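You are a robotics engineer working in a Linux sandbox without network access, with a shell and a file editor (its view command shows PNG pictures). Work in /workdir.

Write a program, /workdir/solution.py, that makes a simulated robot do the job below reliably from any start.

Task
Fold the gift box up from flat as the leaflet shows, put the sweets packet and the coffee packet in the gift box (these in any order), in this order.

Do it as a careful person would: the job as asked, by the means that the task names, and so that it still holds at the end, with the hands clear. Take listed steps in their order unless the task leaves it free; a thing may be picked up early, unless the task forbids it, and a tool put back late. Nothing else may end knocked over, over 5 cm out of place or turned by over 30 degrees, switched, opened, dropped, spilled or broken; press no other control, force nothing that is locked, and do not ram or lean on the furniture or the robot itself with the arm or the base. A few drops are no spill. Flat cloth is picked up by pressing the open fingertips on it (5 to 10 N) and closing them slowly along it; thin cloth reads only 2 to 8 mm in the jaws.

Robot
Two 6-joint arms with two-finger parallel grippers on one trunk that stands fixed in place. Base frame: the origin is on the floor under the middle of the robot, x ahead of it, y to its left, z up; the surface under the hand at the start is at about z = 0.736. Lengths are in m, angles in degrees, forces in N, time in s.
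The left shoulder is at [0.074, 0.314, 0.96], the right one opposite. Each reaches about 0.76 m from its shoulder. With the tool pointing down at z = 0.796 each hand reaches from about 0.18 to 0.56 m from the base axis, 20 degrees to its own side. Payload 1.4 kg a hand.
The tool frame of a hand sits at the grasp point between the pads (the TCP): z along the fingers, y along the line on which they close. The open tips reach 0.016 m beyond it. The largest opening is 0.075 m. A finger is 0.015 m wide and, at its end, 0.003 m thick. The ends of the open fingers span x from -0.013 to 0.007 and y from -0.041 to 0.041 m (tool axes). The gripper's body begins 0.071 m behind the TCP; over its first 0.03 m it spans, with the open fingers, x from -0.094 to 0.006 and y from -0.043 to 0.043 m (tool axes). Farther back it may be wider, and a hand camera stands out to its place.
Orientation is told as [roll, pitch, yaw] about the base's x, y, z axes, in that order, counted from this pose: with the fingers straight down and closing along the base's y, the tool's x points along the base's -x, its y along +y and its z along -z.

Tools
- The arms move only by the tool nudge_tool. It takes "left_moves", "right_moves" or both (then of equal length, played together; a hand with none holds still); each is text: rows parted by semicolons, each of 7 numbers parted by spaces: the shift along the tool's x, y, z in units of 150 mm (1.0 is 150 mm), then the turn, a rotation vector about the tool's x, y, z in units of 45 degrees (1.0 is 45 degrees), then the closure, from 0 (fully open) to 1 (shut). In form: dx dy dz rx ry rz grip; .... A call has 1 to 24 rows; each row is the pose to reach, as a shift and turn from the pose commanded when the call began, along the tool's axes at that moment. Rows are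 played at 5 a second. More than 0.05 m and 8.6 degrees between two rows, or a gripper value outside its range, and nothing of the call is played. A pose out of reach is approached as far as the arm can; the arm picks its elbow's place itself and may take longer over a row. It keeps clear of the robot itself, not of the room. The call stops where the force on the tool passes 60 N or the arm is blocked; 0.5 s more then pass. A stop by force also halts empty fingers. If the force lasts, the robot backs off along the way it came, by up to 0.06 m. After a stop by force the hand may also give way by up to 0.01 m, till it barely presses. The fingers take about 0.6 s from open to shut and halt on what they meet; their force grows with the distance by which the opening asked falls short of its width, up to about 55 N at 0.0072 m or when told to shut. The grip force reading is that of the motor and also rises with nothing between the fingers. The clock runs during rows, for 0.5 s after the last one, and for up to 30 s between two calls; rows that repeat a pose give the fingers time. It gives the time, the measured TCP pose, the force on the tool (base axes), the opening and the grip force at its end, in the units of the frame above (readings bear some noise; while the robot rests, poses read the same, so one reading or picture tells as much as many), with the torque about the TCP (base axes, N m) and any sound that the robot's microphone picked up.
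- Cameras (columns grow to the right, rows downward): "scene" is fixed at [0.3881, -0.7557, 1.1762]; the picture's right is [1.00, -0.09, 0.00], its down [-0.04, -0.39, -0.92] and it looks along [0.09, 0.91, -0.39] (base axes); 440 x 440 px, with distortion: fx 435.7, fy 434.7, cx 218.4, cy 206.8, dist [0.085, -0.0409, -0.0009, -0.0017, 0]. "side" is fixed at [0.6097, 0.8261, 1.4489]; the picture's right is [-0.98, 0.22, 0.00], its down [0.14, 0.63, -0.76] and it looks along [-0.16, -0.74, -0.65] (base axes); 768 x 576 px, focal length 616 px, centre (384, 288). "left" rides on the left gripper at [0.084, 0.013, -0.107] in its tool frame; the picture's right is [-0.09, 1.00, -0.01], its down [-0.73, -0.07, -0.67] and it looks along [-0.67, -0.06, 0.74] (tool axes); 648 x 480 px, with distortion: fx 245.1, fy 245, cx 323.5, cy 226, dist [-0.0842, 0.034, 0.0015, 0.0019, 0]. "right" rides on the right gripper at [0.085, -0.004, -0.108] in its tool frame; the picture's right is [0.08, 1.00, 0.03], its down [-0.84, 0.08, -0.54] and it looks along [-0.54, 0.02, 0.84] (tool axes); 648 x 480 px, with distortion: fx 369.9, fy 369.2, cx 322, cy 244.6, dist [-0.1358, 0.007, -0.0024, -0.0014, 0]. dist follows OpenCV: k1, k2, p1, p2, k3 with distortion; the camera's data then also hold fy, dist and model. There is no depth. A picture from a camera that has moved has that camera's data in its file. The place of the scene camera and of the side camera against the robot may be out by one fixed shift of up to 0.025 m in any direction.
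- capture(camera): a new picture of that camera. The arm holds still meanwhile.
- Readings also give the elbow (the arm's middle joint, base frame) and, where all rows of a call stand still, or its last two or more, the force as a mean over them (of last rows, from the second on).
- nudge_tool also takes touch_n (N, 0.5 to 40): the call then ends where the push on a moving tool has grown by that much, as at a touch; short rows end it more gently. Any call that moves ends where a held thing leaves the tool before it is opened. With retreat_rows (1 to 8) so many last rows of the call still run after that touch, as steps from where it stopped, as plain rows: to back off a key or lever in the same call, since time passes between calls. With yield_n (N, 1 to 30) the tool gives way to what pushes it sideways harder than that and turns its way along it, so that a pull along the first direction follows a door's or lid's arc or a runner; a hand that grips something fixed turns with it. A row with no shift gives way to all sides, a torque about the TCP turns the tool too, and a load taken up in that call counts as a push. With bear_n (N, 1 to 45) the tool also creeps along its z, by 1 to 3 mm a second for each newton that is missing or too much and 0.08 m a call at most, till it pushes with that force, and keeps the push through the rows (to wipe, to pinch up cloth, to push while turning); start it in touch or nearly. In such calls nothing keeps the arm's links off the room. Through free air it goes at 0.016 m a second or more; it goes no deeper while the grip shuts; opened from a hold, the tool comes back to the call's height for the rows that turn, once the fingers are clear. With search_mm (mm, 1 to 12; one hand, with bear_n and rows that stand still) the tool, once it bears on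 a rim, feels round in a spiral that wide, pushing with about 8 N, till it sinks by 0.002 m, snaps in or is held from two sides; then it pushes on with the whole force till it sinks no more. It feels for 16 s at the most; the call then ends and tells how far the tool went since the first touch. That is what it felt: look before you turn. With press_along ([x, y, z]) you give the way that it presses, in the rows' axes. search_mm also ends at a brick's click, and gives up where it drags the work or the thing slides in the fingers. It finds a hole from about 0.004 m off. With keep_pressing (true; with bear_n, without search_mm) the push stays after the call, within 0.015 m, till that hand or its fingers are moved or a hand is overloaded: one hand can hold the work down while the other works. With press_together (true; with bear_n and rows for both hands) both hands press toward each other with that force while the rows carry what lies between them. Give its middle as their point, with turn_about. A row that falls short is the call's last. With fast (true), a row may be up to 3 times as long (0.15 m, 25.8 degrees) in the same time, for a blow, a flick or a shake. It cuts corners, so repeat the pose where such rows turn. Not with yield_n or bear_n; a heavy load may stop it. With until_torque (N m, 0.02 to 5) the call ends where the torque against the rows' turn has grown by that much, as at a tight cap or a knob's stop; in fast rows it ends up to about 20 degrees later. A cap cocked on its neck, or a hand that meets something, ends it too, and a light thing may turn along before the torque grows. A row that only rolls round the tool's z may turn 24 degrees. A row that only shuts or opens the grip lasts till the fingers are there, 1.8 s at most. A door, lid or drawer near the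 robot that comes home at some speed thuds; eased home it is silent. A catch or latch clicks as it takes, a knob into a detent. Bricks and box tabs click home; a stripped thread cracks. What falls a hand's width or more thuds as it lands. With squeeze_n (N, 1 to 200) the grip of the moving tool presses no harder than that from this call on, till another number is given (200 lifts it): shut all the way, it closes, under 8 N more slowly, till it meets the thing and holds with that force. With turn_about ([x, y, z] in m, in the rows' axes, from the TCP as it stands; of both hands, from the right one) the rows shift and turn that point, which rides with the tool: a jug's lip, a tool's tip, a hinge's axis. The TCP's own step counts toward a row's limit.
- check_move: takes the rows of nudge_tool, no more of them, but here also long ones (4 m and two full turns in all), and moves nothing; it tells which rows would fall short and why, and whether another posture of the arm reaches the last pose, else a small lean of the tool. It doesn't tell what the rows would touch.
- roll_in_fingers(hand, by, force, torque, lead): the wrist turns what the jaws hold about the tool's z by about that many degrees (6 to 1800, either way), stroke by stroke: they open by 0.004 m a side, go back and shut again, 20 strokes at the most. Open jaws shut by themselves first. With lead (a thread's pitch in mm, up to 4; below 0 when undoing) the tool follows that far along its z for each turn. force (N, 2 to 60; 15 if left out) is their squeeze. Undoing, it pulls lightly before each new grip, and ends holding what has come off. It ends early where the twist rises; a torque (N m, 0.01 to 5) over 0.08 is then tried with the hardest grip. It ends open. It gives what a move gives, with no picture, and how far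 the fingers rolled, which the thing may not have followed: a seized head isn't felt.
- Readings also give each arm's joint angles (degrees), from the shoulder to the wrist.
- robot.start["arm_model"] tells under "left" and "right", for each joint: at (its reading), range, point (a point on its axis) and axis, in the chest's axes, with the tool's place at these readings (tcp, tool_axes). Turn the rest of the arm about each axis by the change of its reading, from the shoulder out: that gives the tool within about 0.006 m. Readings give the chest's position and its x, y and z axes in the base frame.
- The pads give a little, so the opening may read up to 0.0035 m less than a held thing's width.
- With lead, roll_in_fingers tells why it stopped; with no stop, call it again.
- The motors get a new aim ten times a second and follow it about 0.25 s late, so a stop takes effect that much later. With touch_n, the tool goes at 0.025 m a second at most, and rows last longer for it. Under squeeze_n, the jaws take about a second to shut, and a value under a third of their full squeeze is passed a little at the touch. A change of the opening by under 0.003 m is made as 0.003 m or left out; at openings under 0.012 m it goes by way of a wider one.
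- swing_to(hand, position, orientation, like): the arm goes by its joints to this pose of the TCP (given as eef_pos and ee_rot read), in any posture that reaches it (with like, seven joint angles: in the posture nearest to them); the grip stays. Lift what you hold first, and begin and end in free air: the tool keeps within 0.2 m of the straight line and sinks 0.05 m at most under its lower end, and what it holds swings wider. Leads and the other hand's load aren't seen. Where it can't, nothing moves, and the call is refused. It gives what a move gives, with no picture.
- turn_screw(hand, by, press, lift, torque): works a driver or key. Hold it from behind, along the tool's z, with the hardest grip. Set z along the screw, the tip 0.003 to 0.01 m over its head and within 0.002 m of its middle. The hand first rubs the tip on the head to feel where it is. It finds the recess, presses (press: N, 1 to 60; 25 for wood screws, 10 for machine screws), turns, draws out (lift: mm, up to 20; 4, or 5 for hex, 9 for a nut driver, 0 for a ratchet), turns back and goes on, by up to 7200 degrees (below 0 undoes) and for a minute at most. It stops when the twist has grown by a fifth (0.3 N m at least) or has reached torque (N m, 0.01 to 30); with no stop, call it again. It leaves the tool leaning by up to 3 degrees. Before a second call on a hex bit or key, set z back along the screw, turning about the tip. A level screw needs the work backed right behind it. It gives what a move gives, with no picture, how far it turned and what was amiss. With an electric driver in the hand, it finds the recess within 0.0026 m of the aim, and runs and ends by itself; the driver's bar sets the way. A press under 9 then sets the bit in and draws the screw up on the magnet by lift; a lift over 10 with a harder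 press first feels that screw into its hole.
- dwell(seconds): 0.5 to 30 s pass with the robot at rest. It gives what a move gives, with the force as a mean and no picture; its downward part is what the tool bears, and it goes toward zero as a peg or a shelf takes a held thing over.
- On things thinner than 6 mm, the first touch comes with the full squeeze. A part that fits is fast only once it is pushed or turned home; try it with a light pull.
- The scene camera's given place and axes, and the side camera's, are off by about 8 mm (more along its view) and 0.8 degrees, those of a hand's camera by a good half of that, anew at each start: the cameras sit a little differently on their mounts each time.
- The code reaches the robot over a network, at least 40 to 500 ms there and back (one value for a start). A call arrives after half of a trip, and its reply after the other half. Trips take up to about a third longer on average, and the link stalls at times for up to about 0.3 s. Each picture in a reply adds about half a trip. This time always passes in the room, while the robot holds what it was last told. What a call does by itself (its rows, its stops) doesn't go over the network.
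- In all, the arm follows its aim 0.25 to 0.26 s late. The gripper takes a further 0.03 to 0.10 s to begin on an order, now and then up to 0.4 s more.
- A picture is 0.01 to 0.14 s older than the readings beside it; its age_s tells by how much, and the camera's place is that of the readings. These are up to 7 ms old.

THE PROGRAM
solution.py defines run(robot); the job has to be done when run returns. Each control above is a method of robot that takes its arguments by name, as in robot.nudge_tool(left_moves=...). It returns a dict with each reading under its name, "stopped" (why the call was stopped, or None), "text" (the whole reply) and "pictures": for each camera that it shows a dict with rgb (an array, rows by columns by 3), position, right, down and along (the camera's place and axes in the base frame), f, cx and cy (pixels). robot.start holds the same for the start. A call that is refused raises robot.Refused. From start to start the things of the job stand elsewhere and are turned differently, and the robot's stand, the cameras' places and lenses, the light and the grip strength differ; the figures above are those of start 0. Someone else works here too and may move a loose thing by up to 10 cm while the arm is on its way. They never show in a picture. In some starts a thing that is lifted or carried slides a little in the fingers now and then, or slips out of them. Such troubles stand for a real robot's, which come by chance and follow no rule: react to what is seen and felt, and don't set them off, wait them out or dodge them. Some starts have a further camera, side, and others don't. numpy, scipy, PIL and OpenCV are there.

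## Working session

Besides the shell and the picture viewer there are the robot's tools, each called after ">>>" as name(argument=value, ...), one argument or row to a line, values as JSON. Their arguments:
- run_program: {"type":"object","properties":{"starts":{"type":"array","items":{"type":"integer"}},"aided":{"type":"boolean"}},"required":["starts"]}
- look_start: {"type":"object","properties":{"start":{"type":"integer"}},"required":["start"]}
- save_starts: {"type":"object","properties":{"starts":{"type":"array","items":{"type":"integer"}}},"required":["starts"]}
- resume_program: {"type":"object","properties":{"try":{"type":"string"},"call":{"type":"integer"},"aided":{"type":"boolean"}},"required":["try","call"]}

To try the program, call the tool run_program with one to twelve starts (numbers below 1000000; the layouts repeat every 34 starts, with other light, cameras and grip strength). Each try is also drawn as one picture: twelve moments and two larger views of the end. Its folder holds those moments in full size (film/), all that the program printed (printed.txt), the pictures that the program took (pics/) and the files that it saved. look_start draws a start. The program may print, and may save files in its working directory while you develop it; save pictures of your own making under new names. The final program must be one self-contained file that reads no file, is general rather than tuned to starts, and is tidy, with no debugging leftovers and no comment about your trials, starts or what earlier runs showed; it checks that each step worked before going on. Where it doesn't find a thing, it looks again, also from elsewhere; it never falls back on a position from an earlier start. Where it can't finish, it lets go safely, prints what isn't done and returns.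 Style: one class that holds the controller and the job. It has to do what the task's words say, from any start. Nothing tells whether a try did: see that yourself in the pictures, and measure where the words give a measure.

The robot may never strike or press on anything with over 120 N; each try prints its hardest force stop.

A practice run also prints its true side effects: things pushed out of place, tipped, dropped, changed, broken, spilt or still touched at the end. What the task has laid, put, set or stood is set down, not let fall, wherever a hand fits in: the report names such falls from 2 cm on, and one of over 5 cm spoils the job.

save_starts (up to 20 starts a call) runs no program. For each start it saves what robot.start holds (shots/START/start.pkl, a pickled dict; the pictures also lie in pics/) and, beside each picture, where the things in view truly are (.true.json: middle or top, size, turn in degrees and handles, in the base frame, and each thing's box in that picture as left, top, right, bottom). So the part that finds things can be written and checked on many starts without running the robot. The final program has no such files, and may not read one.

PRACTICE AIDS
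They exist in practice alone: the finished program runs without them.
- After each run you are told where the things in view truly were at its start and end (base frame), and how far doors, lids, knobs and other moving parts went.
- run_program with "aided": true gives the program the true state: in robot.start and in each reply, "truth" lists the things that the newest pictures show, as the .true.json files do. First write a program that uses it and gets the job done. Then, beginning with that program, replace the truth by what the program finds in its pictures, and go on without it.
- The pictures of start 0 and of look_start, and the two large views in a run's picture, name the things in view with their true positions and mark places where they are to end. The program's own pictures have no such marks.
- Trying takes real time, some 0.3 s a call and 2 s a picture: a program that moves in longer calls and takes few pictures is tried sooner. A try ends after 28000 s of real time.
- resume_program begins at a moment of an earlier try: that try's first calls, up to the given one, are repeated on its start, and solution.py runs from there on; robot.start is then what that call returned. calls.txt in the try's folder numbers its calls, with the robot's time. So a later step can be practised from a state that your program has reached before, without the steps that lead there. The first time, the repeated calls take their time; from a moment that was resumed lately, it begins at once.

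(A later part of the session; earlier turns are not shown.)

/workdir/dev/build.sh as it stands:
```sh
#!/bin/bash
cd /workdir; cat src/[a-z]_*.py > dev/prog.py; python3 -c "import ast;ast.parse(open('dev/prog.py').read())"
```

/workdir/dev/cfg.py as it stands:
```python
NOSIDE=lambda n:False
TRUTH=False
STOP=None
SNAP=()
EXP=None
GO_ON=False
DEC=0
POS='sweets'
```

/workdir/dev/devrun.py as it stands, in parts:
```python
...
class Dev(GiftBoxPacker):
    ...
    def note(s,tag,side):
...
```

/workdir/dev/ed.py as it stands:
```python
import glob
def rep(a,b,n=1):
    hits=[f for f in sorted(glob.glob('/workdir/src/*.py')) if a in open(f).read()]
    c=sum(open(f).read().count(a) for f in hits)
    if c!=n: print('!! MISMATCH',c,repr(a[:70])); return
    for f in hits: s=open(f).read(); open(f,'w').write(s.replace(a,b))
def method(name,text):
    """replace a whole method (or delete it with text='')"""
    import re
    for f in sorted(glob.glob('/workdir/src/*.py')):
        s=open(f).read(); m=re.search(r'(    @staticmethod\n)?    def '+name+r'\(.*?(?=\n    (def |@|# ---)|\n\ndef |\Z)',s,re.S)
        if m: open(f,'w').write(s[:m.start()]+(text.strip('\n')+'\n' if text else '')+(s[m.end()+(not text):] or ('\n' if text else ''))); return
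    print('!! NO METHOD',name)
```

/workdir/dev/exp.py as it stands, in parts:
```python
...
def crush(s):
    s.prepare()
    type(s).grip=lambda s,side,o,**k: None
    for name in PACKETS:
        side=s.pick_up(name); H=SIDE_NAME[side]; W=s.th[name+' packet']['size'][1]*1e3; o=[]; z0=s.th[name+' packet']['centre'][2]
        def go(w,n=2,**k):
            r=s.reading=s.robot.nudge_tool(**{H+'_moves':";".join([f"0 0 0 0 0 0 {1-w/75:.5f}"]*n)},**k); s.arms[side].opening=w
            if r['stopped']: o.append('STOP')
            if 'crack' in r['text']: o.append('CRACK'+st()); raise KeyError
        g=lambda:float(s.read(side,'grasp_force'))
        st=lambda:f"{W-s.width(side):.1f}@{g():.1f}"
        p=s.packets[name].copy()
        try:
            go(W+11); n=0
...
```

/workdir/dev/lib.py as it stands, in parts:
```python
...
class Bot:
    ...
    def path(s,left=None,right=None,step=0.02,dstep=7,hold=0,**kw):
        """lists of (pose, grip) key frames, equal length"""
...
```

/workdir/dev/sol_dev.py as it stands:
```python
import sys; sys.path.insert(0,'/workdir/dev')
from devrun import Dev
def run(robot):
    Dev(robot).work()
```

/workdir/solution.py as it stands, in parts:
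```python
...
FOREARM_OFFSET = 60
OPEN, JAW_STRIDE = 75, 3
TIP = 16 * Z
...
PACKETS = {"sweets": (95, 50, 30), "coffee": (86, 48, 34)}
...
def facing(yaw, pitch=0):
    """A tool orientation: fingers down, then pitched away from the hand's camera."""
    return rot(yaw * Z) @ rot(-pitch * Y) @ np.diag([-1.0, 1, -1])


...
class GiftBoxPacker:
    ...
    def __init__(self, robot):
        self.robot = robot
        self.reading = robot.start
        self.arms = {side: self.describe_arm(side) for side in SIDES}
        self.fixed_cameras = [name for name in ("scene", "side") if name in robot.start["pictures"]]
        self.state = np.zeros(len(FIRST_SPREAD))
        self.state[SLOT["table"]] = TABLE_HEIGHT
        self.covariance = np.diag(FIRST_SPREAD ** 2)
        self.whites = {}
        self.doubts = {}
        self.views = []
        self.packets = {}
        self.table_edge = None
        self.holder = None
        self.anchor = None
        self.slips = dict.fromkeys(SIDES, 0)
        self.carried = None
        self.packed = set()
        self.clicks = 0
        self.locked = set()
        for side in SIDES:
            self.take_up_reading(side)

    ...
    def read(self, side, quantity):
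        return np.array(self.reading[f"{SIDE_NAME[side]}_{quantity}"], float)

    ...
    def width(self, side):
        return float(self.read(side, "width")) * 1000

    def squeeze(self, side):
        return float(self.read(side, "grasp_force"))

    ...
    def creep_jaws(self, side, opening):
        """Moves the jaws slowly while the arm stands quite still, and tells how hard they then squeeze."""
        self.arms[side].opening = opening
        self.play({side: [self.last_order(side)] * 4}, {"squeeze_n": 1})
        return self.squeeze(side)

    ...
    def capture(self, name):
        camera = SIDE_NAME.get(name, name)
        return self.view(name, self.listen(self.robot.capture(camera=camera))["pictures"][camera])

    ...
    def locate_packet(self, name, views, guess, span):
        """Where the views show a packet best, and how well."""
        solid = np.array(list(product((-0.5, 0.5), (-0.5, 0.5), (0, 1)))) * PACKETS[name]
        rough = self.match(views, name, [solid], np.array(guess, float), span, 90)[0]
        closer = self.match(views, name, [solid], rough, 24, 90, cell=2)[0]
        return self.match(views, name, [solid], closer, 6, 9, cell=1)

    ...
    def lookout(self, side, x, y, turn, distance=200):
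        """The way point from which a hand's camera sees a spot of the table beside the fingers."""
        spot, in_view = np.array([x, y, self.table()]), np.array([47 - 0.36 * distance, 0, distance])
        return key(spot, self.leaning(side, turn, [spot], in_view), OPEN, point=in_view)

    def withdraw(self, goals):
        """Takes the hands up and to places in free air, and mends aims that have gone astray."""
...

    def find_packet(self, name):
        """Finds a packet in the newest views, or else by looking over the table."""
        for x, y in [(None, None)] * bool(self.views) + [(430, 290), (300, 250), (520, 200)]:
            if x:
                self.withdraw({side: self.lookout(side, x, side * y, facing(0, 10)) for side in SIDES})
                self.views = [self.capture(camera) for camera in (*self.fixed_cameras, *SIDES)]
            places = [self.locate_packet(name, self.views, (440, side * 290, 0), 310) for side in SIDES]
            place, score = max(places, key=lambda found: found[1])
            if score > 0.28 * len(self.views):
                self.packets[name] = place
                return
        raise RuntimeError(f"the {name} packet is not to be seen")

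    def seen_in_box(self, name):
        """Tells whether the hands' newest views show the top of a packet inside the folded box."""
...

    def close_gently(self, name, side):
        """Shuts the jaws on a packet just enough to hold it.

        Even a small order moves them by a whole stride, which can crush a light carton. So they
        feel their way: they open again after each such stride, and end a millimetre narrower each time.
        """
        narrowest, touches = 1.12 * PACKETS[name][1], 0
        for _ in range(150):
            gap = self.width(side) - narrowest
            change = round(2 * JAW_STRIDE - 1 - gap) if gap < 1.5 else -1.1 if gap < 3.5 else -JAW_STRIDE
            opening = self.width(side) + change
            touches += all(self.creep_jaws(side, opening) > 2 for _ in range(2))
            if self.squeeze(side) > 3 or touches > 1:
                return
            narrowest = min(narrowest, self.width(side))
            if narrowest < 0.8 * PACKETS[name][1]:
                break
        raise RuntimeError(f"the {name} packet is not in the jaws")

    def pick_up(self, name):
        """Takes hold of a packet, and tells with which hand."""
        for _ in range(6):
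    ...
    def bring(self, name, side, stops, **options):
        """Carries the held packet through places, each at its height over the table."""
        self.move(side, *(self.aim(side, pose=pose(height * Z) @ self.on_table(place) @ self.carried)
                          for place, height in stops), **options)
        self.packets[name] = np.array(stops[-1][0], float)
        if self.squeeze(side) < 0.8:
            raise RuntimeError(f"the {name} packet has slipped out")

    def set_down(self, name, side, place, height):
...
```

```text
truly, at the end (base frame, m): gift box middle [0.378, -0.007, 0.75], turned -94.0 degrees; sweets packet middle [0.376, 0.041, 0.768], turned 175.0 degrees; coffee packet middle [0.37, -0.054, 0.77], turned -3.0 degrees; gift box right wall top middle [0.371, -0.112, 0.808], turned to 91.7 degrees (shut 90.0, open 0.0); gift box left wall top middle [0.384, 0.098, 0.808], turned to 88.2 degrees (shut 90.0, open 0.0); gift box right outer wall middle [0.371, -0.115, 0.779], turned to 89.5 degrees (shut 90.0, open 0.0); gift box left outer wall middle [0.384, 0.101, 0.779], turned to 89.5 degrees (shut 90.0, open 0.0); gift box right inner wall middle [0.371, -0.108, 0.779], turned to 87.6 degrees (shut 90.0, open 0.0); gift box left inner wall middle [0.384, 0.094, 0.78], turned to 91.1 degrees (shut 90.0, open 0.0); gift box right back ear middle [0.408, -0.114, 0.778], turned to 89.6 degrees (shut 90.0, open 0.0); gift box left front ear middle [0.347, 0.1, 0.778], turned to 89.6 degrees (shut 90.0, open 0.0); gift box right front ear middle [0.334, -0.11, 0.778], turned to 89.6 degrees (shut 90.0, open 0.0); gift box left back ear middle [0.421, 0.095, 0.778], turned to 89.6 degrees (shut 90.0, open 0.0); gift box back wall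 middle [0.444, -0.011, 0.779], turned to 89.1 degrees (shut 90.0, open 0.0); gift box front wall middle [0.311, -0.003, 0.779], turned to 89.4 degrees (shut 90.0, open 0.0); leaflet middle [0.798, 0.183, 0.881], turned -65.0 degrees
truly, parts that move: gift box front wall turns from 90 (shut) to 0 (open) degrees: 0 at the start, 0 to 149.3 on the way, 89.4 at the end; gift box right front ear turns from 90 (shut) to 0 (open) degrees: 0 at the start, -30.5 to 149.5 on the way, 89.6 at the end; gift box left front ear turns from 90 (shut) to 0 (open) degrees: 0 at the start, -30.5 to 143.1 on the way, 89.6 at the end; gift box right outer wall turns from 90 (shut) to 0 (open) degrees: 0 at the start, 0 to 90.3 on the way, 89.5 at the end; gift box right wall top turns from 90 (shut) to 0 (open) degrees: 0 at the start, 0 to 98.1 on the way, 91.7 at the end; gift box left outer wall turns from 90 (shut) to 0 (open) degrees: 0 at the start, -0.1 to 89.9 on the way, 89.5 at the end; gift box right inner wall turns from 90 (shut) to 0 (open) degrees: 0 at the start, 0 to 107.8 on the way, 87.6 at the end; gift box left wall top turns from 90 (shut) to 0 (open) degrees: 0 at the start, 0 to 98.3 on the way, 88.2 at the end
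The box is folded and both packets are in it.

start 150: the program ran to its end; ended at 1177 s after 738 calls; force stops 0; side effects: none; picture: runs/120_start150/film.png
truly, at the start (base frame, m): gift box middle [0.437, 0.045, 0.75], turned -106.0 degrees; sweets packet middle [0.256, 0.36, 0.763], turned -143.0 degrees; gift box inside top [0.441, 0.044, 0.752], turned -106.0 degrees; coffee packet middle [0.495, -0.343, 0.766], turned -29.0 degrees; gift box left front ear middle [0.383, 0.201, 0.75], turned to 0.0 degrees (shut 90.0, open 0.0); gift box left outer wall middle [0.474, 0.178, 0.75], turned to 0.0 degrees (shut 90.0, open 0.0); gift box front wall middle [0.345, 0.071, 0.75], turned to 0.0 degrees (shut 90.0, open 0.0); gift box left wall top middle [0.483, 0.209, 0.75], turned to 0.0 degrees (shut 90.0, open 0.0); gift box left inner wall middle [0.492, 0.24, 0.75], turned to 0.0 degrees (shut 90.0, open 0.0); gift box left back ear middle [0.564, 0.15, 0.75], turned to 0.0 degrees (shut 90.0, open 0.0); gift box right front ear middle [0.31, -0.059, 0.75], turned to 0.0 degrees (shut 90.0, open 0.0); gift box back wall middle [0.529, 0.02, 0.75], turned to 0.0 degrees (shut 90.0, open 0.0); gift box right inner wall middle [0.383, -0.149, 0.75], turned to 0.0 degrees (shut 90.0, open 0.0); gift box right outer wall middle [0.4, -0.087, 0.75], turned to 0.0 degrees (shut 90.0, open 0.0); gift box right wall top middle [0.391, -0.118, 0.75], turned to 0.0 degrees (shut 90.0, open 0.0); gift box right back ear middle [0.492, -0.11, 0.75], turned to 0.0 degrees (shut 90.0, open 0.0)
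truly, at the end (base frame, m): gift box middle [0.398, -0.004, 0.75], turned -90.0 degrees; sweets packet middle [0.391, 0.042, 0.766], turned 180.0 degrees; gift box inside top [0.402, -0.004, 0.752], turned -90.0 degrees; coffee packet middle [0.393, -0.049, 0.769], turned 0.0 degrees; gift box right wall top middle [0.398, -0.109, 0.808], turned to 89.2 degrees (shut 90.0, open 0.0); gift box left wall top middle [0.398, 0.101, 0.808], turned to 88.5 degrees (shut 90.0, open 0.0); gift box right outer wall middle [0.398, -0.113, 0.78], turned to 89.5 degrees (shut 90.0, open 0.0); gift box left outer wall middle [0.398, 0.105, 0.78], turned to 89.5 degrees (shut 90.0, open 0.0); gift box right inner wall middle [0.398, -0.105, 0.78], turned to 90.1 degrees (shut 90.0, open 0.0); gift box left inner wall middle [0.398, 0.097, 0.78], turned to 90.8 degrees (shut 90.0, open 0.0); gift box right front ear middle [0.361, -0.109, 0.778], turned to 89.6 degrees (shut 90.0, open 0.0); gift box right back ear middle [0.435, -0.109, 0.778], turned to 89.6 degrees (shut 90.0, open 0.0); gift box left back ear middle [0.435, 0.101, 0.778], turned to 89.6 degrees (shut 90.0, open 0.0); gift box left front ear middle [0.361, 0.101, 0.778], turned to 89.6 degrees (shut 90.0, open 0.0); gift box front wall middle [0.331, -0.004, 0.779], turned to 89.4 degrees (shut 90.0, open 0.0); gift box back wall middle [0.465, -0.004, 0.779], turned to 89.2 degrees (shut 90.0, open 0.0)
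truly, parts that move: gift box left front ear turns from 90 (shut) to 0 (open) degrees: 0 at the start, -27.8 to 152 on the way, 89.6 at the end; gift box left outer wall turns from 90 (shut) to 0 (open) degrees: 0 at the start, 0 to 90.1 on the way, 89.5 at the end; gift box front wall turns from 90 (shut) to 0 (open) degrees: 0 at the start, 0 to 148.6 on the way, 89.4 at the end; gift box left wall top turns from 90 (shut) to 0 (open) degrees: 0 at the start, -1 to 98.4 on the way, 88.5 at the end; gift box left inner wall turns from 90 (shut) to 0 (open) degrees: 0 at the start, -1.1 to 106.7 on the way, 90.8 at the end; gift box left back ear turns from 90 (shut) to 0 (open) degrees: 0 at the start, 0 to 160.6 on the way, 89.6 at the end; gift box right front ear turns from 90 (shut) to 0 (open) degrees: 0 at the start, -27.8 to 144.6 on the way, 89.6 at the end; gift box back wall turns from 90 (shut) to 0 (open) degrees: 0 at the start, -0.1 to 112.3 on the way, 89.2 at the end
Setback with packing the packets: the coffee packet has slipped out
The box is folded and both packets are in it.

start 151: the program ran to its end; ended at 1125 s after 675 calls; force stops 0; side effects: none; picture: runs/120_start151/film.png
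truly, at the start (base frame, m): gift box middle [0.338, -0.063, 0.747], turned 111.0 degrees; sweets packet middle [0.514, 0.316, 0.76], turned -108.0 degrees; gift box inside top [0.334, -0.065, 0.748], turned 111.0 degrees; coffee packet middle [0.379, -0.345, 0.761], turned -175.0 degrees; gift box left outer wall middle [0.387, -0.192, 0.747], turned to 0.0 degrees (shut 90.0, open 0.0); gift box left back ear middle [0.298, -0.223, 0.747], turned to 0.0 degrees (shut 90.0, open 0.0); gift box left wall top middle [0.398, -0.222, 0.747], turned to 0.0 degrees (shut 90.0, open 0.0); gift box left inner wall middle [0.409, -0.252, 0.747], turned to 0.0 degrees (shut 90.0, open 0.0); gift box left front ear middle [0.474, -0.156, 0.747], turned to 0.0 degrees (shut 90.0, open 0.0); gift box back wall middle [0.248, -0.097, 0.747], turned to 0.0 degrees (shut 90.0, open 0.0); gift box front wall middle [0.427, -0.029, 0.747], turned to 0.0 degrees (shut 90.0, open 0.0); gift box right outer wall middle [0.289, 0.065, 0.747], turned to 0.0 degrees (shut 90.0, open 0.0); gift box right back ear middle [0.202, 0.029, 0.747], turned to 0.0 degrees (shut 90.0, open 0.0); gift box right front ear middle [0.378, 0.096, 0.747], turned to 0.0 degrees (shut 90.0, open 0.0); gift box right wall top middle [0.278, 0.095, 0.747], turned to 0.0 degrees (shut 90.0, open 0.0); gift box right inner wall middle [0.266, 0.125, 0.747], turned to 0.0 degrees (shut 90.0, open 0.0)
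truly, at the end (base frame, m): gift box middle [0.382, -0.003, 0.747], turned 88.0 degrees; sweets packet middle [0.383, 0.043, 0.763], turned 178.0 degrees; gift box inside top [0.378, -0.003, 0.748], turned 88.0 degrees; coffee packet middle [0.382, -0.05, 0.764], turned 178.0 degrees; gift box left wall top middle [0.379, -0.108, 0.804], turned to 93.1 degrees (shut 90.0, open 0.0); gift box right wall top middle [0.386, 0.102, 0.805], turned to 90.2 degrees (shut 90.0, open 0.0); gift box left outer wall middle [0.378, -0.111, 0.776], turned to 89.5 degrees (shut 90.0, open 0.0); gift box right outer wall middle [0.386, 0.105, 0.776], turned to 89.5 degrees (shut 90.0, open 0.0); gift box left inner wall middle [0.379, -0.104, 0.776], turned to 86.2 degrees (shut 90.0, open 0.0); gift box right inner wall middle [0.386, 0.098, 0.776], turned to 89.0 degrees (shut 90.0, open 0.0); gift box left front ear middle [0.416, -0.109, 0.775], turned to 89.6 degrees (shut 90.0, open 0.0); gift box right back ear middle [0.349, 0.103, 0.775], turned to 89.6 degrees (shut 90.0, open 0.0); gift box left back ear middle [0.342, -0.107, 0.775], turned to 89.6 degrees (shut 90.0, open 0.0); gift box right front ear middle [0.423, 0.101, 0.775], turned to 89.6 degrees (shut 90.0, open 0.0); gift box front wall middle [0.449, -0.005, 0.776], turned to 89.3 degrees (shut 90.0, open 0.0); gift box back wall middle [0.315, -0.001, 0.776], turned to 89.5 degrees (shut 90.0, open 0.0)
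truly, parts that move: gift box left outer wall turns from 90 (shut) to 0 (open) degrees: 0 at the start, 0 to 90.5 on the way, 89.5 at the end; gift box left back ear turns from 90 (shut) to 0 (open) degrees: 0 at the start, -24.8 to 150.3 on the way, 89.6 at the end; gift box left wall top turns from 90 (shut) to 0 (open) degrees: 0 at the start, 0 to 108.9 on the way, 93.1 at the end; gift box left inner wall turns from 90 (shut) to 0 (open) degrees: 0 at the start, 0 to 106.2 on the way, 86.2 at the end; gift box left front ear turns from 90 (shut) to 0 (open) degrees: 0 at the start, 0 to 158.3 on the way, 89.6 at the end; gift box back wall turns from 90 (shut) to 0 (open) degrees: 0 at the start, 0 to 147.6 on the way, 89.5 at the end; gift box front wall turns from 90 (shut) to 0 (open) degrees: 0 at the start, 0 to 111.5 on the way, 89.3 at the end; gift box right outer wall turns from 90 (shut) to 0 (open) degrees: 0 at the start, 0 to 90.2 on the way, 89.5 at the end
The box is folded and both packets are in it.

start 152: the program ran to its end; ended at 1209 s after 592 calls; force stops 0; side effects: none; picture: runs/120_start152/film.png
truly, at the start (base frame, m): gift box middle [0.425, -0.129, 0.738], turned -72.0 degrees; sweets packet middle [0.455, 0.266, 0.752], turned -27.0 degrees; gift box inside top [0.428, -0.128, 0.739], turned -72.0 degrees; coffee packet middle [0.431, -0.465, 0.754], turned 40.0 degrees; gift box right front ear middle [0.378, -0.286, 0.738], turned to 0.0 degrees (shut 90.0, open 0.0); gift box right inner wall middle [0.488, -0.32, 0.738], turned to 0.0 degrees (shut 90.0, open 0.0); gift box left inner wall middle [0.361, 0.062, 0.738], turned to 0.0 degrees (shut 90.0, open 0.0); gift box right wall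 top middle [0.478, -0.29, 0.738], turned to 0.0 degrees (shut 90.0, open 0.0)
truly, at the end (base frame, m): gift box middle [0.382, -0.007, 0.738], turned -93.0 degrees; sweets packet middle [0.402, 0.187, 0.752], turned -2.0 degrees; gift box inside top [0.386, -0.007, 0.739], turned -93.0 degrees; coffee packet middle [0.431, -0.465, 0.754], turned 40.0 degrees; gift box right wall top middle [0.377, -0.112, 0.795], turned to 92.9 degrees (shut 90.0, open 0.0); gift box left wall top middle [0.387, 0.098, 0.796], turned to 90.3 degrees (shut 90.0, open 0.0); gift box right back ear middle [0.414, -0.113, 0.766], turned to 89.6 degrees (shut 90.0, open 0.0); gift box left back ear middle [0.424, 0.097, 0.766], turned to 89.6 degrees (shut 90.0, open 0.0); gift box right outer wall middle [0.377, -0.115, 0.767], turned to 89.5 degrees (shut 90.0, open 0.0); gift box left outer wall middle [0.387, 0.102, 0.767], turned to 89.5 degrees (shut 90.0, open 0.0); gift box right inner wall middle [0.378, -0.108, 0.767], turned to 86.4 degrees (shut 90.0, open 0.0); gift box left inner wall middle [0.387, 0.095, 0.767], turned to 89.0 degrees (shut 90.0, open 0.0); gift box back wall middle [0.449, -0.01, 0.767], turned to 89.2 degrees (shut 90.0, open 0.0); gift box front wall middle [0.315, -0.004, 0.767], turned to 89.5 degrees (shut 90.0, open 0.0); leaflet middle [0.808, -0.106, 0.869], turned -91.0 degrees
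truly, parts that move: gift box right front ear turns from 90 (shut) to 0 (open) degrees: 0 at the start, -8.6 to 150.8 on the way, 89.6 at the end; gift box right inner wall turns from 90 (shut) to 0 (open) degrees: 0 at the start, 0 to 106.7 on the way, 86.4 at the end; gift box left inner wall turns from 90 (shut) to 0 (open) degrees: 0 at the start, 0 to 105.7 on the way, 89 at the end; gift box right wall top turns from 90 (shut) to 0 (open) degrees: 0 at the start, 0 to 98.7 on the way, 92.9 at the end; gift box left wall top turns from 90 (shut) to 0 (open) degrees: 0 at the start, 0 to 99.5 on the way, 90.3 at the end; gift box left outer wall turns from 90 (shut) to 0 (open) degrees: 0 at the start, 0 to 90.4 on the way, 89.5 at the end; gift box left front ear turns from 90 (shut) to 0 (open) degrees: 0 at the start, -8.6 to 141.5 on the way, 89.6 at the end; gift box front wall turns from 90 (shut) to 0 (open) degrees: 0 at the start, 0 to 141.2 on the way, 89.5 at the end
Setback with raising the long walls: the wall has slipped out of the jaws
Setback with packing the packets: the sweets packet has slipped out
Stopped: the sweets packet is not to be seen. Not done: pack packets
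```

View /workdir/runs/120_start152/film.png

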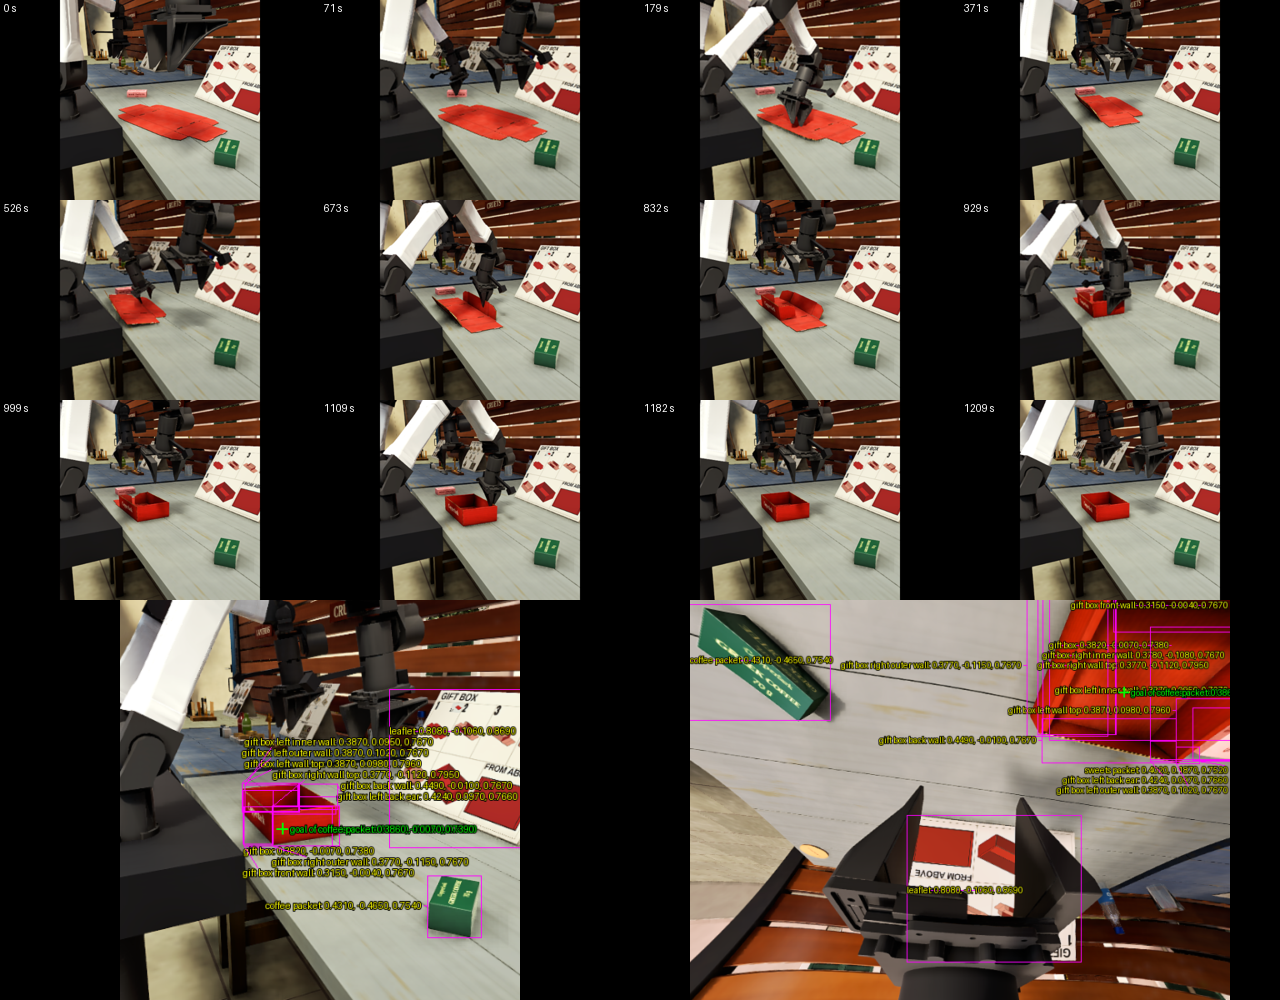

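```bash
cd /workdir; ls runs/120_start152/pics | tail -24 | tr '\n' ' '; sed -n '/def view/,$p' src/c_sight.py | head -150
```

```text
622_scene.json 622_scene.png 623_side.json 623_side.png 624_left.json 624_left.png 625_right.json 625_right.png 627_scene.json 627_scene.png 628_side.json 628_side.png 629_left.json 629_left.png 630_right.json 630_right.png 632_scene.json 632_scene.png 633_side.json 633_side.png 634_left.json 634_left.png 635_right.json 635_right.png     def view(self, name, picture):
        """The lens and place of a picture, and maps of its colours relative to the grey of the table."""
        view = SimpleNamespace(
            name=name, tips=None, distortion=picture.get("dist", np.zeros(5)),
            focal=np.array([picture["f"], picture.get("fy", picture["f"])]),
            centre=np.array([picture["cx"], picture["cy"]]),
            frame=pose_from_axes(picture["position"], [picture[axis] for axis in ("right", "down", "along")]))
        if name in SIDES:
            tool = view.frame @ inverse(self.arms[name].camera)
            view.joints = self.backward(name, tool, self.read_joints(name), 0)[0]
        rgb = cv2.GaussianBlur(np.float32(picture["rgb"]), (0, 0), 0.7)
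        if name not in SIDES:
            self.black_out_arms(view, rgb)
        grid = np.array([list(product(range(300, 600, 10), range(-450, 450, 10), [self.table()]))])
        greys = sample(rgb, project(view, self.camera(view)[0], grid))[0]
        greys = greys[(greys[:, 0] < 1.35 * greys[:, 1]) & (greys[:, 1] > 45)]
        if len(greys) > 60:
            self.whites[name] = np.median(greys[greys[:, 1] > 0.6 * np.percentile(greys[:, 1], 80)], axis=0)
        red, green, blue = np.moveaxis(rgb / self.whites.get(name, 150), -1, 0)
        view.light = np.maximum(red, green)
        view.chroma = red - green
        view.tones = np.log(green + 0.15), 4.5 * np.log((red + 0.15) / (blue + 0.15))
        redness = view.chroma / (red + green + 0.12)
        blueness = (blue - green) / (blue + green + 0.12)
        lit = view.light > 0.3

        def evidence(mask):
            return np.float32(np.where(mask, 1, -1 * lit))

        def patches(mask):
            return cv2.morphologyEx(np.uint8(mask), cv2.MORPH_CLOSE, disc(2))

        pink = (redness < 0.36) & (blueness > -0.2 * redness) & (blueness < 1.4 * redness) & (red > 0.4)
        view.colours = {"box": evidence(redness > 0.29),
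                        "sweets": sum(evidence(patches(pink & (redness > least))) for least in (0.033, 0.06)) / 2,
                        "coffee": evidence(patches((redness < -0.055) & (blueness < 0.04)))}
        around = disc(4 if name in SIDES else 2)
        closed = cv2.morphologyEx(redness, cv2.MORPH_CLOSE, around)
        brighter = cv2.morphologyEx(green, cv2.MORPH_TOPHAT, around) / (green + 0.05)
        view.cuts = np.minimum((closed - redness) / (np.abs(closed) + 0.05), brighter) * (closed > 0.29)
        if name in SIDES and self.table_edge is None:
            view.tips = self.find_fingertips(view)
        return view

    def black_out_arms(self, view, rgb):
        """Darkens the arms' links in a fixed camera's picture, so that they do not pass for table."""
        camera = self.camera(view)[0]
        for side in SIDES:
            tool, (_, shoulder, elbow, wrist, *_), axes = self.skeleton(side, self.read_joints(side))
            forearm = elbow + FOREARM_OFFSET * np.cross(unit(wrist - elbow), axes[2])
            links = np.linspace((shoulder, forearm, wrist), (elbow, wrist, carry(tool, -80 * Z)), 12)
            for point in np.vstack(links[1:-1]):
                radius = 42 * view.focal[0] / max(100, carry(inverse(camera), point)[2])
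                cv2.circle(rgb, np.int32(project(view, camera, point)).tolist(), int(radius), 0, -1)

    def find_fingertips(self, view):
        """The pixels of the two dark, open fingertips in a hand's picture."""
        mount = self.arms[view.name].camera
        size = int(view.focal[0] * 0.14)
        tips = []
        for left, top in np.int32(project(view, mount, TIP_CORNERS) - size):
            window = view.light[max(top, 0):top + 3 * size, max(left, 0):left + 2 * size]
            if window.shape != (3 * size, 2 * size):
                return None
            dark, bright = np.percentile(window[2 * size:], 15), np.percentile(window[:size // 2], 30)
            mask = cv2.morphologyEx(np.uint8(window < (dark + bright) / 2), cv2.MORPH_OPEN, np.ones((3, 3)))
            count, labels, stats, _ = cv2.connectedComponentsWithStats(mask)
            if count < 2 or bright < dark + 0.25:
                return None
            rows, columns = np.nonzero(labels == 1 + stats[1:, cv2.CC_STAT_AREA].argmax())
            if rows.min() < 3:
                return None
            tips.append((left + columns[rows <= rows.min() + 2].mean(), top + rows.min() - 0.5))
        return np.array(tips)

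    @staticmethod
    def point_finding(view, camera, points, pixels, twists, spread):
        """How far some points lie from the pixels at which they were seen."""
        shown = project(view, camera, points)
        slopes = np.stack([project(view, camera, points + axis) - shown for axis in (X, Y, Z)], -1).reshape(-1, 3)
        good = (length(slopes) > 0) & (length(slopes) < 100) & (pixels.ravel() > -1000)
        return SimpleNamespace(slopes=(wrenches(np.repeat(points, 2, axis=0), unit(slopes)) @ twists.T)[good],
                               errors=(pixels - shown).ravel()[good] / length(slopes[good]),
                               spreads=np.full(good.sum(), spread))

    def fingertip_finding(self, view):
        camera, twists = self.camera(view)
        slot = SLOT["mount", view.name]
        shift, turn = self.state[slot].reshape(2, 3)
        tool = camera @ inverse(self.arms[view.name].camera @ pose(shift, rot(turn)))
        twists[np.setdiff1d(range(len(twists)), slot)] = 0
        return self.point_finding(view, camera, carry(tool, TIP_CORNERS), view.tips, -twists, 1.5)

    def edge_finding(self, view, reach, skipped=()):
        """How far the visible rims of the box lie from the picture's edges.

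        Against the table a rim shows as a step out of the red, against other card as the light line
        of its cut edge.
        """
        frames, twists = self.panel_frames()
        camera, camera_twists = self.camera(view)
        eye = camera[:3, 3]
        turns = frames[RIM.panel, :3, :3]
        points = np.einsum("nij,nj->ni", turns, RIM.place) + frames[RIM.panel, :3, 3]
        along, normal, sight = np.einsum("nij,nj->ni", turns, RIM.along), turns[:, :, 2], unit(eye - points)
        front = np.sign(np.sum(normal * sight, axis=1, keepdims=True))
        outward = unit(np.cross(along, sight)) * front
        distance = length(eye - points)
        beside = points + outward * np.maximum(4.5, 3 * distance / view.focal[0])[:, None]
        backed = np.isfinite(self.first_hit(frames, eye, beside))
        cut_shows = RIM.cut & (np.sum(np.cross(along, normal) * sight, axis=1) > 0.3)
        trusted = np.array([not set(panel.creases) & set(skipped) for panel in PANELS.values()])
        used = (self.first_hit(frames, eye, points) > distance - 2.5) & (cut_shows | ~backed) & trusted[RIM.panel]
        points = points + CARD / 2 * normal * front * ~backed[:, None]

        pixels = project(view, camera, points)
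        direction = project(view, camera, points + outward) - pixels
        scale = np.clip(length(direction), 0.1, 5)
        span = int(min(2 * reach * scale.max(), 90)) + 3
        steps = np.arange(-span, span + 1) / 2

        def profile(image, shift=0):
            return sample(image, pixels[:, None] + unit(direction)[:, None] * (steps + shift)[:, None])

        colour = view.colours["box"]
        fall = (profile(view.chroma, -1) - profile(view.chroma, 1)) / (np.abs(profile(view.chroma, -3)) + 0.05)
        fall *= (profile(colour, -3) > 0.5) & (profile(colour, 3) < -0.5)
        share = np.abs(steps) / np.maximum(reach * scale, 1.5)[:, None]
        response = np.where(backed[:, None], profile(view.cuts), fall / 2) * (share <= 1) * (1 - 0.3 * share)
        found = used & (response.max(axis=1) > 0.1)
        in_sight = (np.abs(profile(colour, -3) * profile(colour, 3)) > 0.2)[:, span]
        missed = used & ~found & in_sight
        slopes = np.einsum("nk,nsk->ns", wrenches(points, outward)[found], twists[RIM.panel[found]] - camera_twists)
        return SimpleNamespace(slopes=slopes, errors=(steps[response.argmax(axis=1)] / scale)[found],
                               spreads=3 * np.hypot(0.6 / scale[found], 0.7),
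                               found=found.sum(), missed=np.where(backed, 0.3, 1)[missed].sum())

    @staticmethod
    def first_hit(frames, eye, points):
        """How far rays from an eye toward some points go until they meet a panel."""
        nearest, rays = np.full(len(points), np.inf), unit(points - eye)
        for frame, panel in zip(frames, PANELS.values()):
            start, ways = carry(inverse(frame), eye), rays @ frame[:3, :3]
            distance = (CARD / 2 - start[2]) / (ways[:, 2] + 1e-12)
            inward = np.cross(Z, np.roll(panel.corners, -1, axis=0) - panel.corners)
            inside = ((start + ways * distance[:, None]) @ inward.T >= np.sum(panel.corners * inward, axis=1)).all(1)
            nearest = np.where(inside & (distance > 0), np.minimum(nearest, distance), nearest)
        return nearest

    def match(self, views, colour, solids, guess, span, turn_span, cell=4):
```

```bash
cd /workdir; sed -n '/def match(self/,/def locate_table_edge/p' src/c_sight.py | head -75; python3 - <<'E'
import cv2,glob,numpy as np
fs=sorted(glob.glob('/workdir/runs/120_start152/pics/*.png'),key=lambda f:int(f.split('/')[-1].split('_')[0]))[-16:]
im=[cv2.resize(cv2.imread(f),(400,300)) for f in fs if 'side' in f or 'left' in f]
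cv2.imwrite('/workdir/tmp/m.png',np.vstack([np.hstack(im[0::2]),np.hstack(im[1::2])])); print([f.split('/')[-1] for f in fs][::4])
E
```

```text
    def match(self, views, colour, solids, guess, span, turn_span, cell=4):
        """The place near a guess at which a thing best covers its colour, and how well (1 for each view)."""
        extent = length(np.vstack(solids)).max()
        size, shifts = int((extent + 120) / cell), int(span / cell)
        steps = np.arange(-size - shifts, size + shifts + 1) * cell
        grid = np.concatenate(np.meshgrid(guess[0] + steps, guess[1] + steps, self.table()), axis=-1)
        cameras = [self.camera(view)[0] for view in views]
        maps = [sample(view.colours[colour], project(view, camera, grid)) for view, camera in zip(views, cameras)]
        best, best_score = guess, -np.inf
        for yaw in guess[2] + np.linspace(-turn_span, turn_span, 2 * int(turn_span * RAD * extent / cell / 3.5) + 3):
            scores = 0
            for camera, evidence in zip(cameras, maps):
                eye, stencil = camera[:3, 3], np.zeros((2 * size + 1,) * 2, np.float32)
                for solid in solids:
                    rays = carry(self.on_table((*guess[:2], yaw)), solid) - eye
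                    shadow = eye + rays * (self.table() - eye[2]) / np.minimum(rays[:, 2:], -20)
                    corners = np.int32(((shadow[:, :2] - guess[:2]) / cell + size) * 16)
                    cv2.fillConvexPoly(stencil, cv2.convexHull(corners), 1, shift=4)
                stencil = 2 * stencil - cv2.dilate(stencil, disc(extent / 7 / cell))
                scores = scores + cv2.matchTemplate(evidence, stencil / np.abs(stencil).sum(), cv2.TM_CCORR)
            _, score, _, cells = cv2.minMaxLoc(scores)
            if score > best_score:
                best, best_score = np.r_[guess[:2] + (np.array(cells) - shifts) * cell, yaw], score
        return best, best_score

    def match_box(self, views, span, turn_span):
        frames = self.panel_frames()[0]
        solids = [carry(inverse(frames[0]) @ frame, panel.corners) for frame, panel in zip(frames, PANELS.values())]
        return self.match(views, "box", solids, self.place(), span, turn_span)

    def locate_box(self, span=120, turn_span=24, aligning=False):
        """Fits the estimate to the newest views, and tells what share of the box's rims they show.

        While the cameras are still being aligned, each view is first searched by itself.
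        """
        for side in SIDES:
            self.assume(("play", side), 0, FIRST_SPREAD[SLOT["play", side]])
        for crease in CREASES:
            self.covariance[SLOT[crease], SLOT[crease]] += 9 * (self.angle(*crease) > 3 and not self.is_locked(crease))
        self.assume("box", self.match_box(self.views, span, turn_span)[0], (50, 50, 20))
        prior = self.state.copy()

        def refine(reach, skipped=()):
            edges = [self.edge_finding(view, reach, skipped) for view in self.views]
            tips = [self.fingertip_finding(view) for view in self.views if view.tips is not None]
            return self.update(prior, edges + tips, reach)

        def tally(slot=None, angles=None):
            if slot is not None:
                self.state[slot] = angles
            edges = [self.edge_finding(view, 3) for view in self.views]
            return np.sum([(finding.found, finding.missed) for finding in edges], axis=0)

        if aligning:
            self.update(prior, [self.outline_finding(view) for view in self.views], 200)
            for reach in (24, 18, 14):
                refine(reach)
        for reach in (10, 7):
            refine(reach, sum(self.doubts, ()))
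        for creases, possible in self.doubts.items():
            slot = np.concatenate([SLOT[crease] for crease in creases])
            self.state[slot] = prior[slot] = max(possible, key=lambda angles: tally(slot, angles) @ (1, -1))
        self.doubts = {}
        self.covariance = [refine(reach) for reach in (6, 4, 3)][-1]
        found, missed = tally()
        return found / (found + missed + 10)

    def outline_finding(self, view):
        """How far the blank lies from where one view alone shows it."""
        seen, score = self.match_box([view], 100, 10)
        camera, camera_twists = self.camera(view)
        frames, twists = self.panel_frames()
        corners = PANELS["floor"].corners
        return self.point_finding(view, camera, carry(frames[0], corners),
                                  project(view, camera, carry(self.on_table(seen), corners)),
['617_scene.png', '622_scene.png', '627_scene.png', '632_scene.png']
```

View /workdir/tmp/m.png

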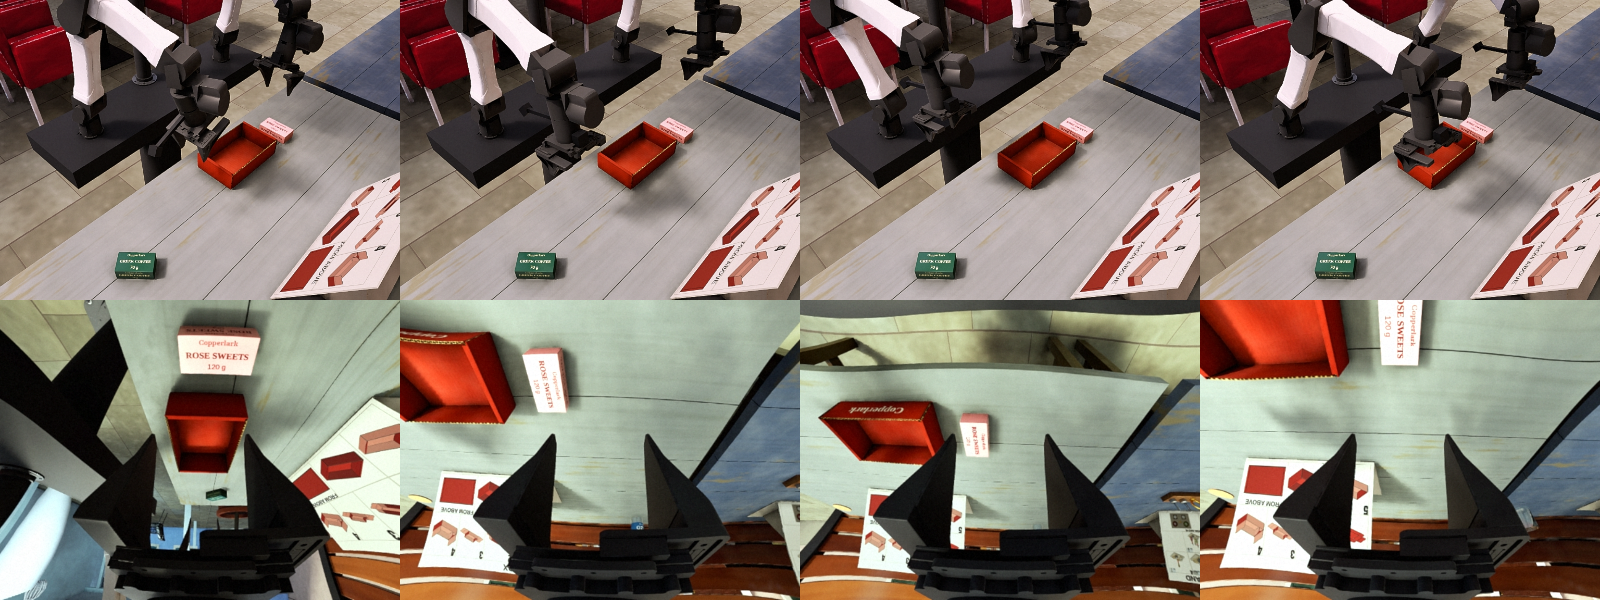

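```bash
cd /workdir; sed -n '/def locate_packet/,/^    def [a-z_]*(/p' src/c_sight.py; grep -n "def " src/c_sight.py | tail -5; tail -75 runs/120_start152/calls.txt | awk '{printf "%s %s %s; ",$1,$2,substr($4,1,3)}'
```

```text
    def locate_packet(self, name, views, guess, span):
        """Where the views show a packet best, and how well."""
        solid = np.array(list(product((-0.5, 0.5), (-0.5, 0.5), (0, 1)))) * PACKETS[name]
        rough = self.match(views, name, [solid], np.array(guess, float), span, 90)[0]
        closer = self.match(views, name, [solid], rough, 24, 90, cell=2)[0]
        return self.match(views, name, [solid], closer, 6, 9, cell=1)

274:        def refine(reach, skipped=()):
279:        def tally(slot=None, angles=None):
299:    def outline_finding(self, view):
309:    def locate_table_edge(self, nearest, farthest):
325:    def locate_packet(self, name, views, guess, span):
518 1087.9 nud; 519 1092.3 nud; 520 1094.4 nud; 521 1095.8 nud; 522 1100.0 nud; 523 1102.0 nud; 524 1103.3 nud; 525 1108.5 nud; 526 1109.0 cap; 527 1109.7 cap; 528 1110.4 cap; 529 1113.0 nud; 530 1114.8 nud; 531 1117.1 nud; 532 1117.6 cap; 533 1118.3 cap; 534 1119.1 cap; 535 1121.7 nud; 536 1123.2 nud; 537 1125.5 nud; 538 1126.0 cap; 539 1126.7 cap; 540 1127.5 cap; 541 1128.2 cap; 542 1130.9 nud; 543 1135.2 nud; 544 1137.4 nud; 545 1137.9 cap; 546 1140.5 nud; 547 1141.6 nud; 548 1143.7 nud; 549 1145.0 nud; 550 1146.7 nud; 551 1148.2 nud; 552 1149.8 nud; 553 1151.4 nud; 554 1153.0 nud; 555 1155.0 nud; 556 1156.8 nud; 557 1158.4 nud; 558 1160.1 nud; 559 1161.7 nud; 560 1163.5 nud; 561 1165.1 nud; 562 1166.7 nud; 563 1168.2 nud; 564 1168.7 cap; 565 1169.3 cap; 566 1170.0 cap; 567 1170.7 cap; 568 1175.1 nud; 569 1176.3 swi; 570 1177.6 swi; 571 1181.8 nud; 572 1182.3 cap; 573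 1183.0 cap; 574 1183.8 cap; 575 1184.5 cap; 576 1190.4 nud; 577 1190.9 cap; 578 1191.6 cap; 579 1192.4 cap; 580 1193.1 cap; 581 1196.3 nud; 582 1196.7 cap; 583 1197.5 cap; 584 1198.2 cap; 585 1199.0 cap; 586 1203.1 nud; 587 1203.6 cap; 588 1204.2 cap; 589 1204.9 cap; 590 1205.6 cap; 591 1207.8 swi; 592 1209.1 swi; 
```

```bash
cd /workdir; python3 - <<'E'
import glob,itertools
for d in sorted(glob.glob('runs/120_*')):
    L=[l.split() for l in open(d+'/calls.txt') if l[0].isdigit()]
    print(d[-3:],[n for k,g in itertools.groupby(L,lambda l:l[3]) if (n:=len(list(g)))>17 and k=='nudge_tool'])
E
cat > tmp/e.py <<'E'
import sys; sys.path.insert(0,'/workdir/dev')
from ed import *
method('close_gently','''    def close_gently(self, name, side):
        """Shuts the jaws on a packet until they hold it firmly enough, or it begins to give.

        Even a small order moves them by a whole stride, which can crush a light carton. So they
        feel their way: they open again after each such stride, and end a millimetre narrower each time.
        """
        narrowest, touch = 1.12 * PACKETS[name][1], 0
        for _ in range(200):
            gap = self.width(side) - narrowest
            change = round(2 * JAW_STRIDE - 1 - gap) if gap < 1.5 else -1.1 if gap < 3.5 else -JAW_STRIDE
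            opening = self.width(side) + change
            if all(self.creep_jaws(side, opening) > 2 for _ in range(2)):
                touch = max(touch, self.width(side))
                if self.squeeze(side) > self.firmness[name] or self.width(side) < touch - 1.2:
                    return
            self.note("stride", side)
            narrowest = min(narrowest, self.width(side) - self.squeeze(side) / JAW_STIFFNESS)
            if narrowest < 0.8 * PACKETS[name][1]:
                break
        raise RuntimeError(f"the {name} packet is not in the jaws")
''')
rep('OPEN, JAW_STRIDE = 75, 3','OPEN, JAW_STRIDE, JAW_STIFFNESS = 75, 3, 7.6')
rep('''        self.carried = None
        self.packed = set()''','''        self.firmness = dict.fromkeys(PACKETS, 3.8)
        self.carried = None
        self.packed = set()''')
rep('''        if self.squeeze(side) < 0.8:
''','''        if self.squeeze(side) < 0.8:
            self.firmness[name] = min(self.firmness[name] + 1, 6.5)
''')
method('find_packet','''    def find_packet(self, name):
        """Finds a packet in the newest views, or else by looking over the table, where fewer views will do."""
        lookouts = (None, None, 0.28), (430, 290, 0.24), (300, 250, 0.2), (520, 200, 0.17), (400, 200, 0.12)
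        for x, y, enough in lookouts[not self.views:]:
            if x:
                self.withdraw({side: self.lookout(side, x, side * y, facing(0, 10)) for side in SIDES})
                self.views = [self.capture(camera) for camera in (*self.fixed_cameras, *SIDES)]
            places = [self.locate_packet(name, self.views, (440, side * 290, 0), 310) for side in SIDES]
            place, score = max(places, key=lambda found: found[1])
            if score > enough * len(self.views):
                self.packets[name] = place
                return
        raise RuntimeError(f"the {name} packet is not to be seen")
''')
E
python3 tmp/e.py
python3 - <<'E'
s=open('/workdir/dev/exp.py').read()
s=s.replace('''            try:
                side=s.pick_up(name); H''','''            try:
                s.firmness[name]=(2.2,3.8,3.8)[i]
                side=s.pick_up(name); H''')
open('/workdir/dev/exp.py','w').write(s)
E
sed -i 's/EXP=None/EXP="gentle"/' dev/cfg.py; dev/build.sh; cp dev/sol_dev.py solution.py
```

```text
137 [25, 27, 24, 68, 61, 18]
138 [39, 30, 31, 24, 56]
139 [56, 26, 24, 88, 44, 69]
142 [156, 141, 27, 27, 19, 96, 71]
144 [73, 19, 20, 47, 52]
146 [41, 26, 20, 20, 34, 26]
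147 [31, 23, 23, 20, 62]
148 [79, 21, 24, 45, 60]
149 [71, 23, 23, 71, 63]
150 [98, 36, 27, 22, 79, 23, 50]
151 [97, 27, 27, 20, 57, 82]
152 [35, 23, 19, 18]
```

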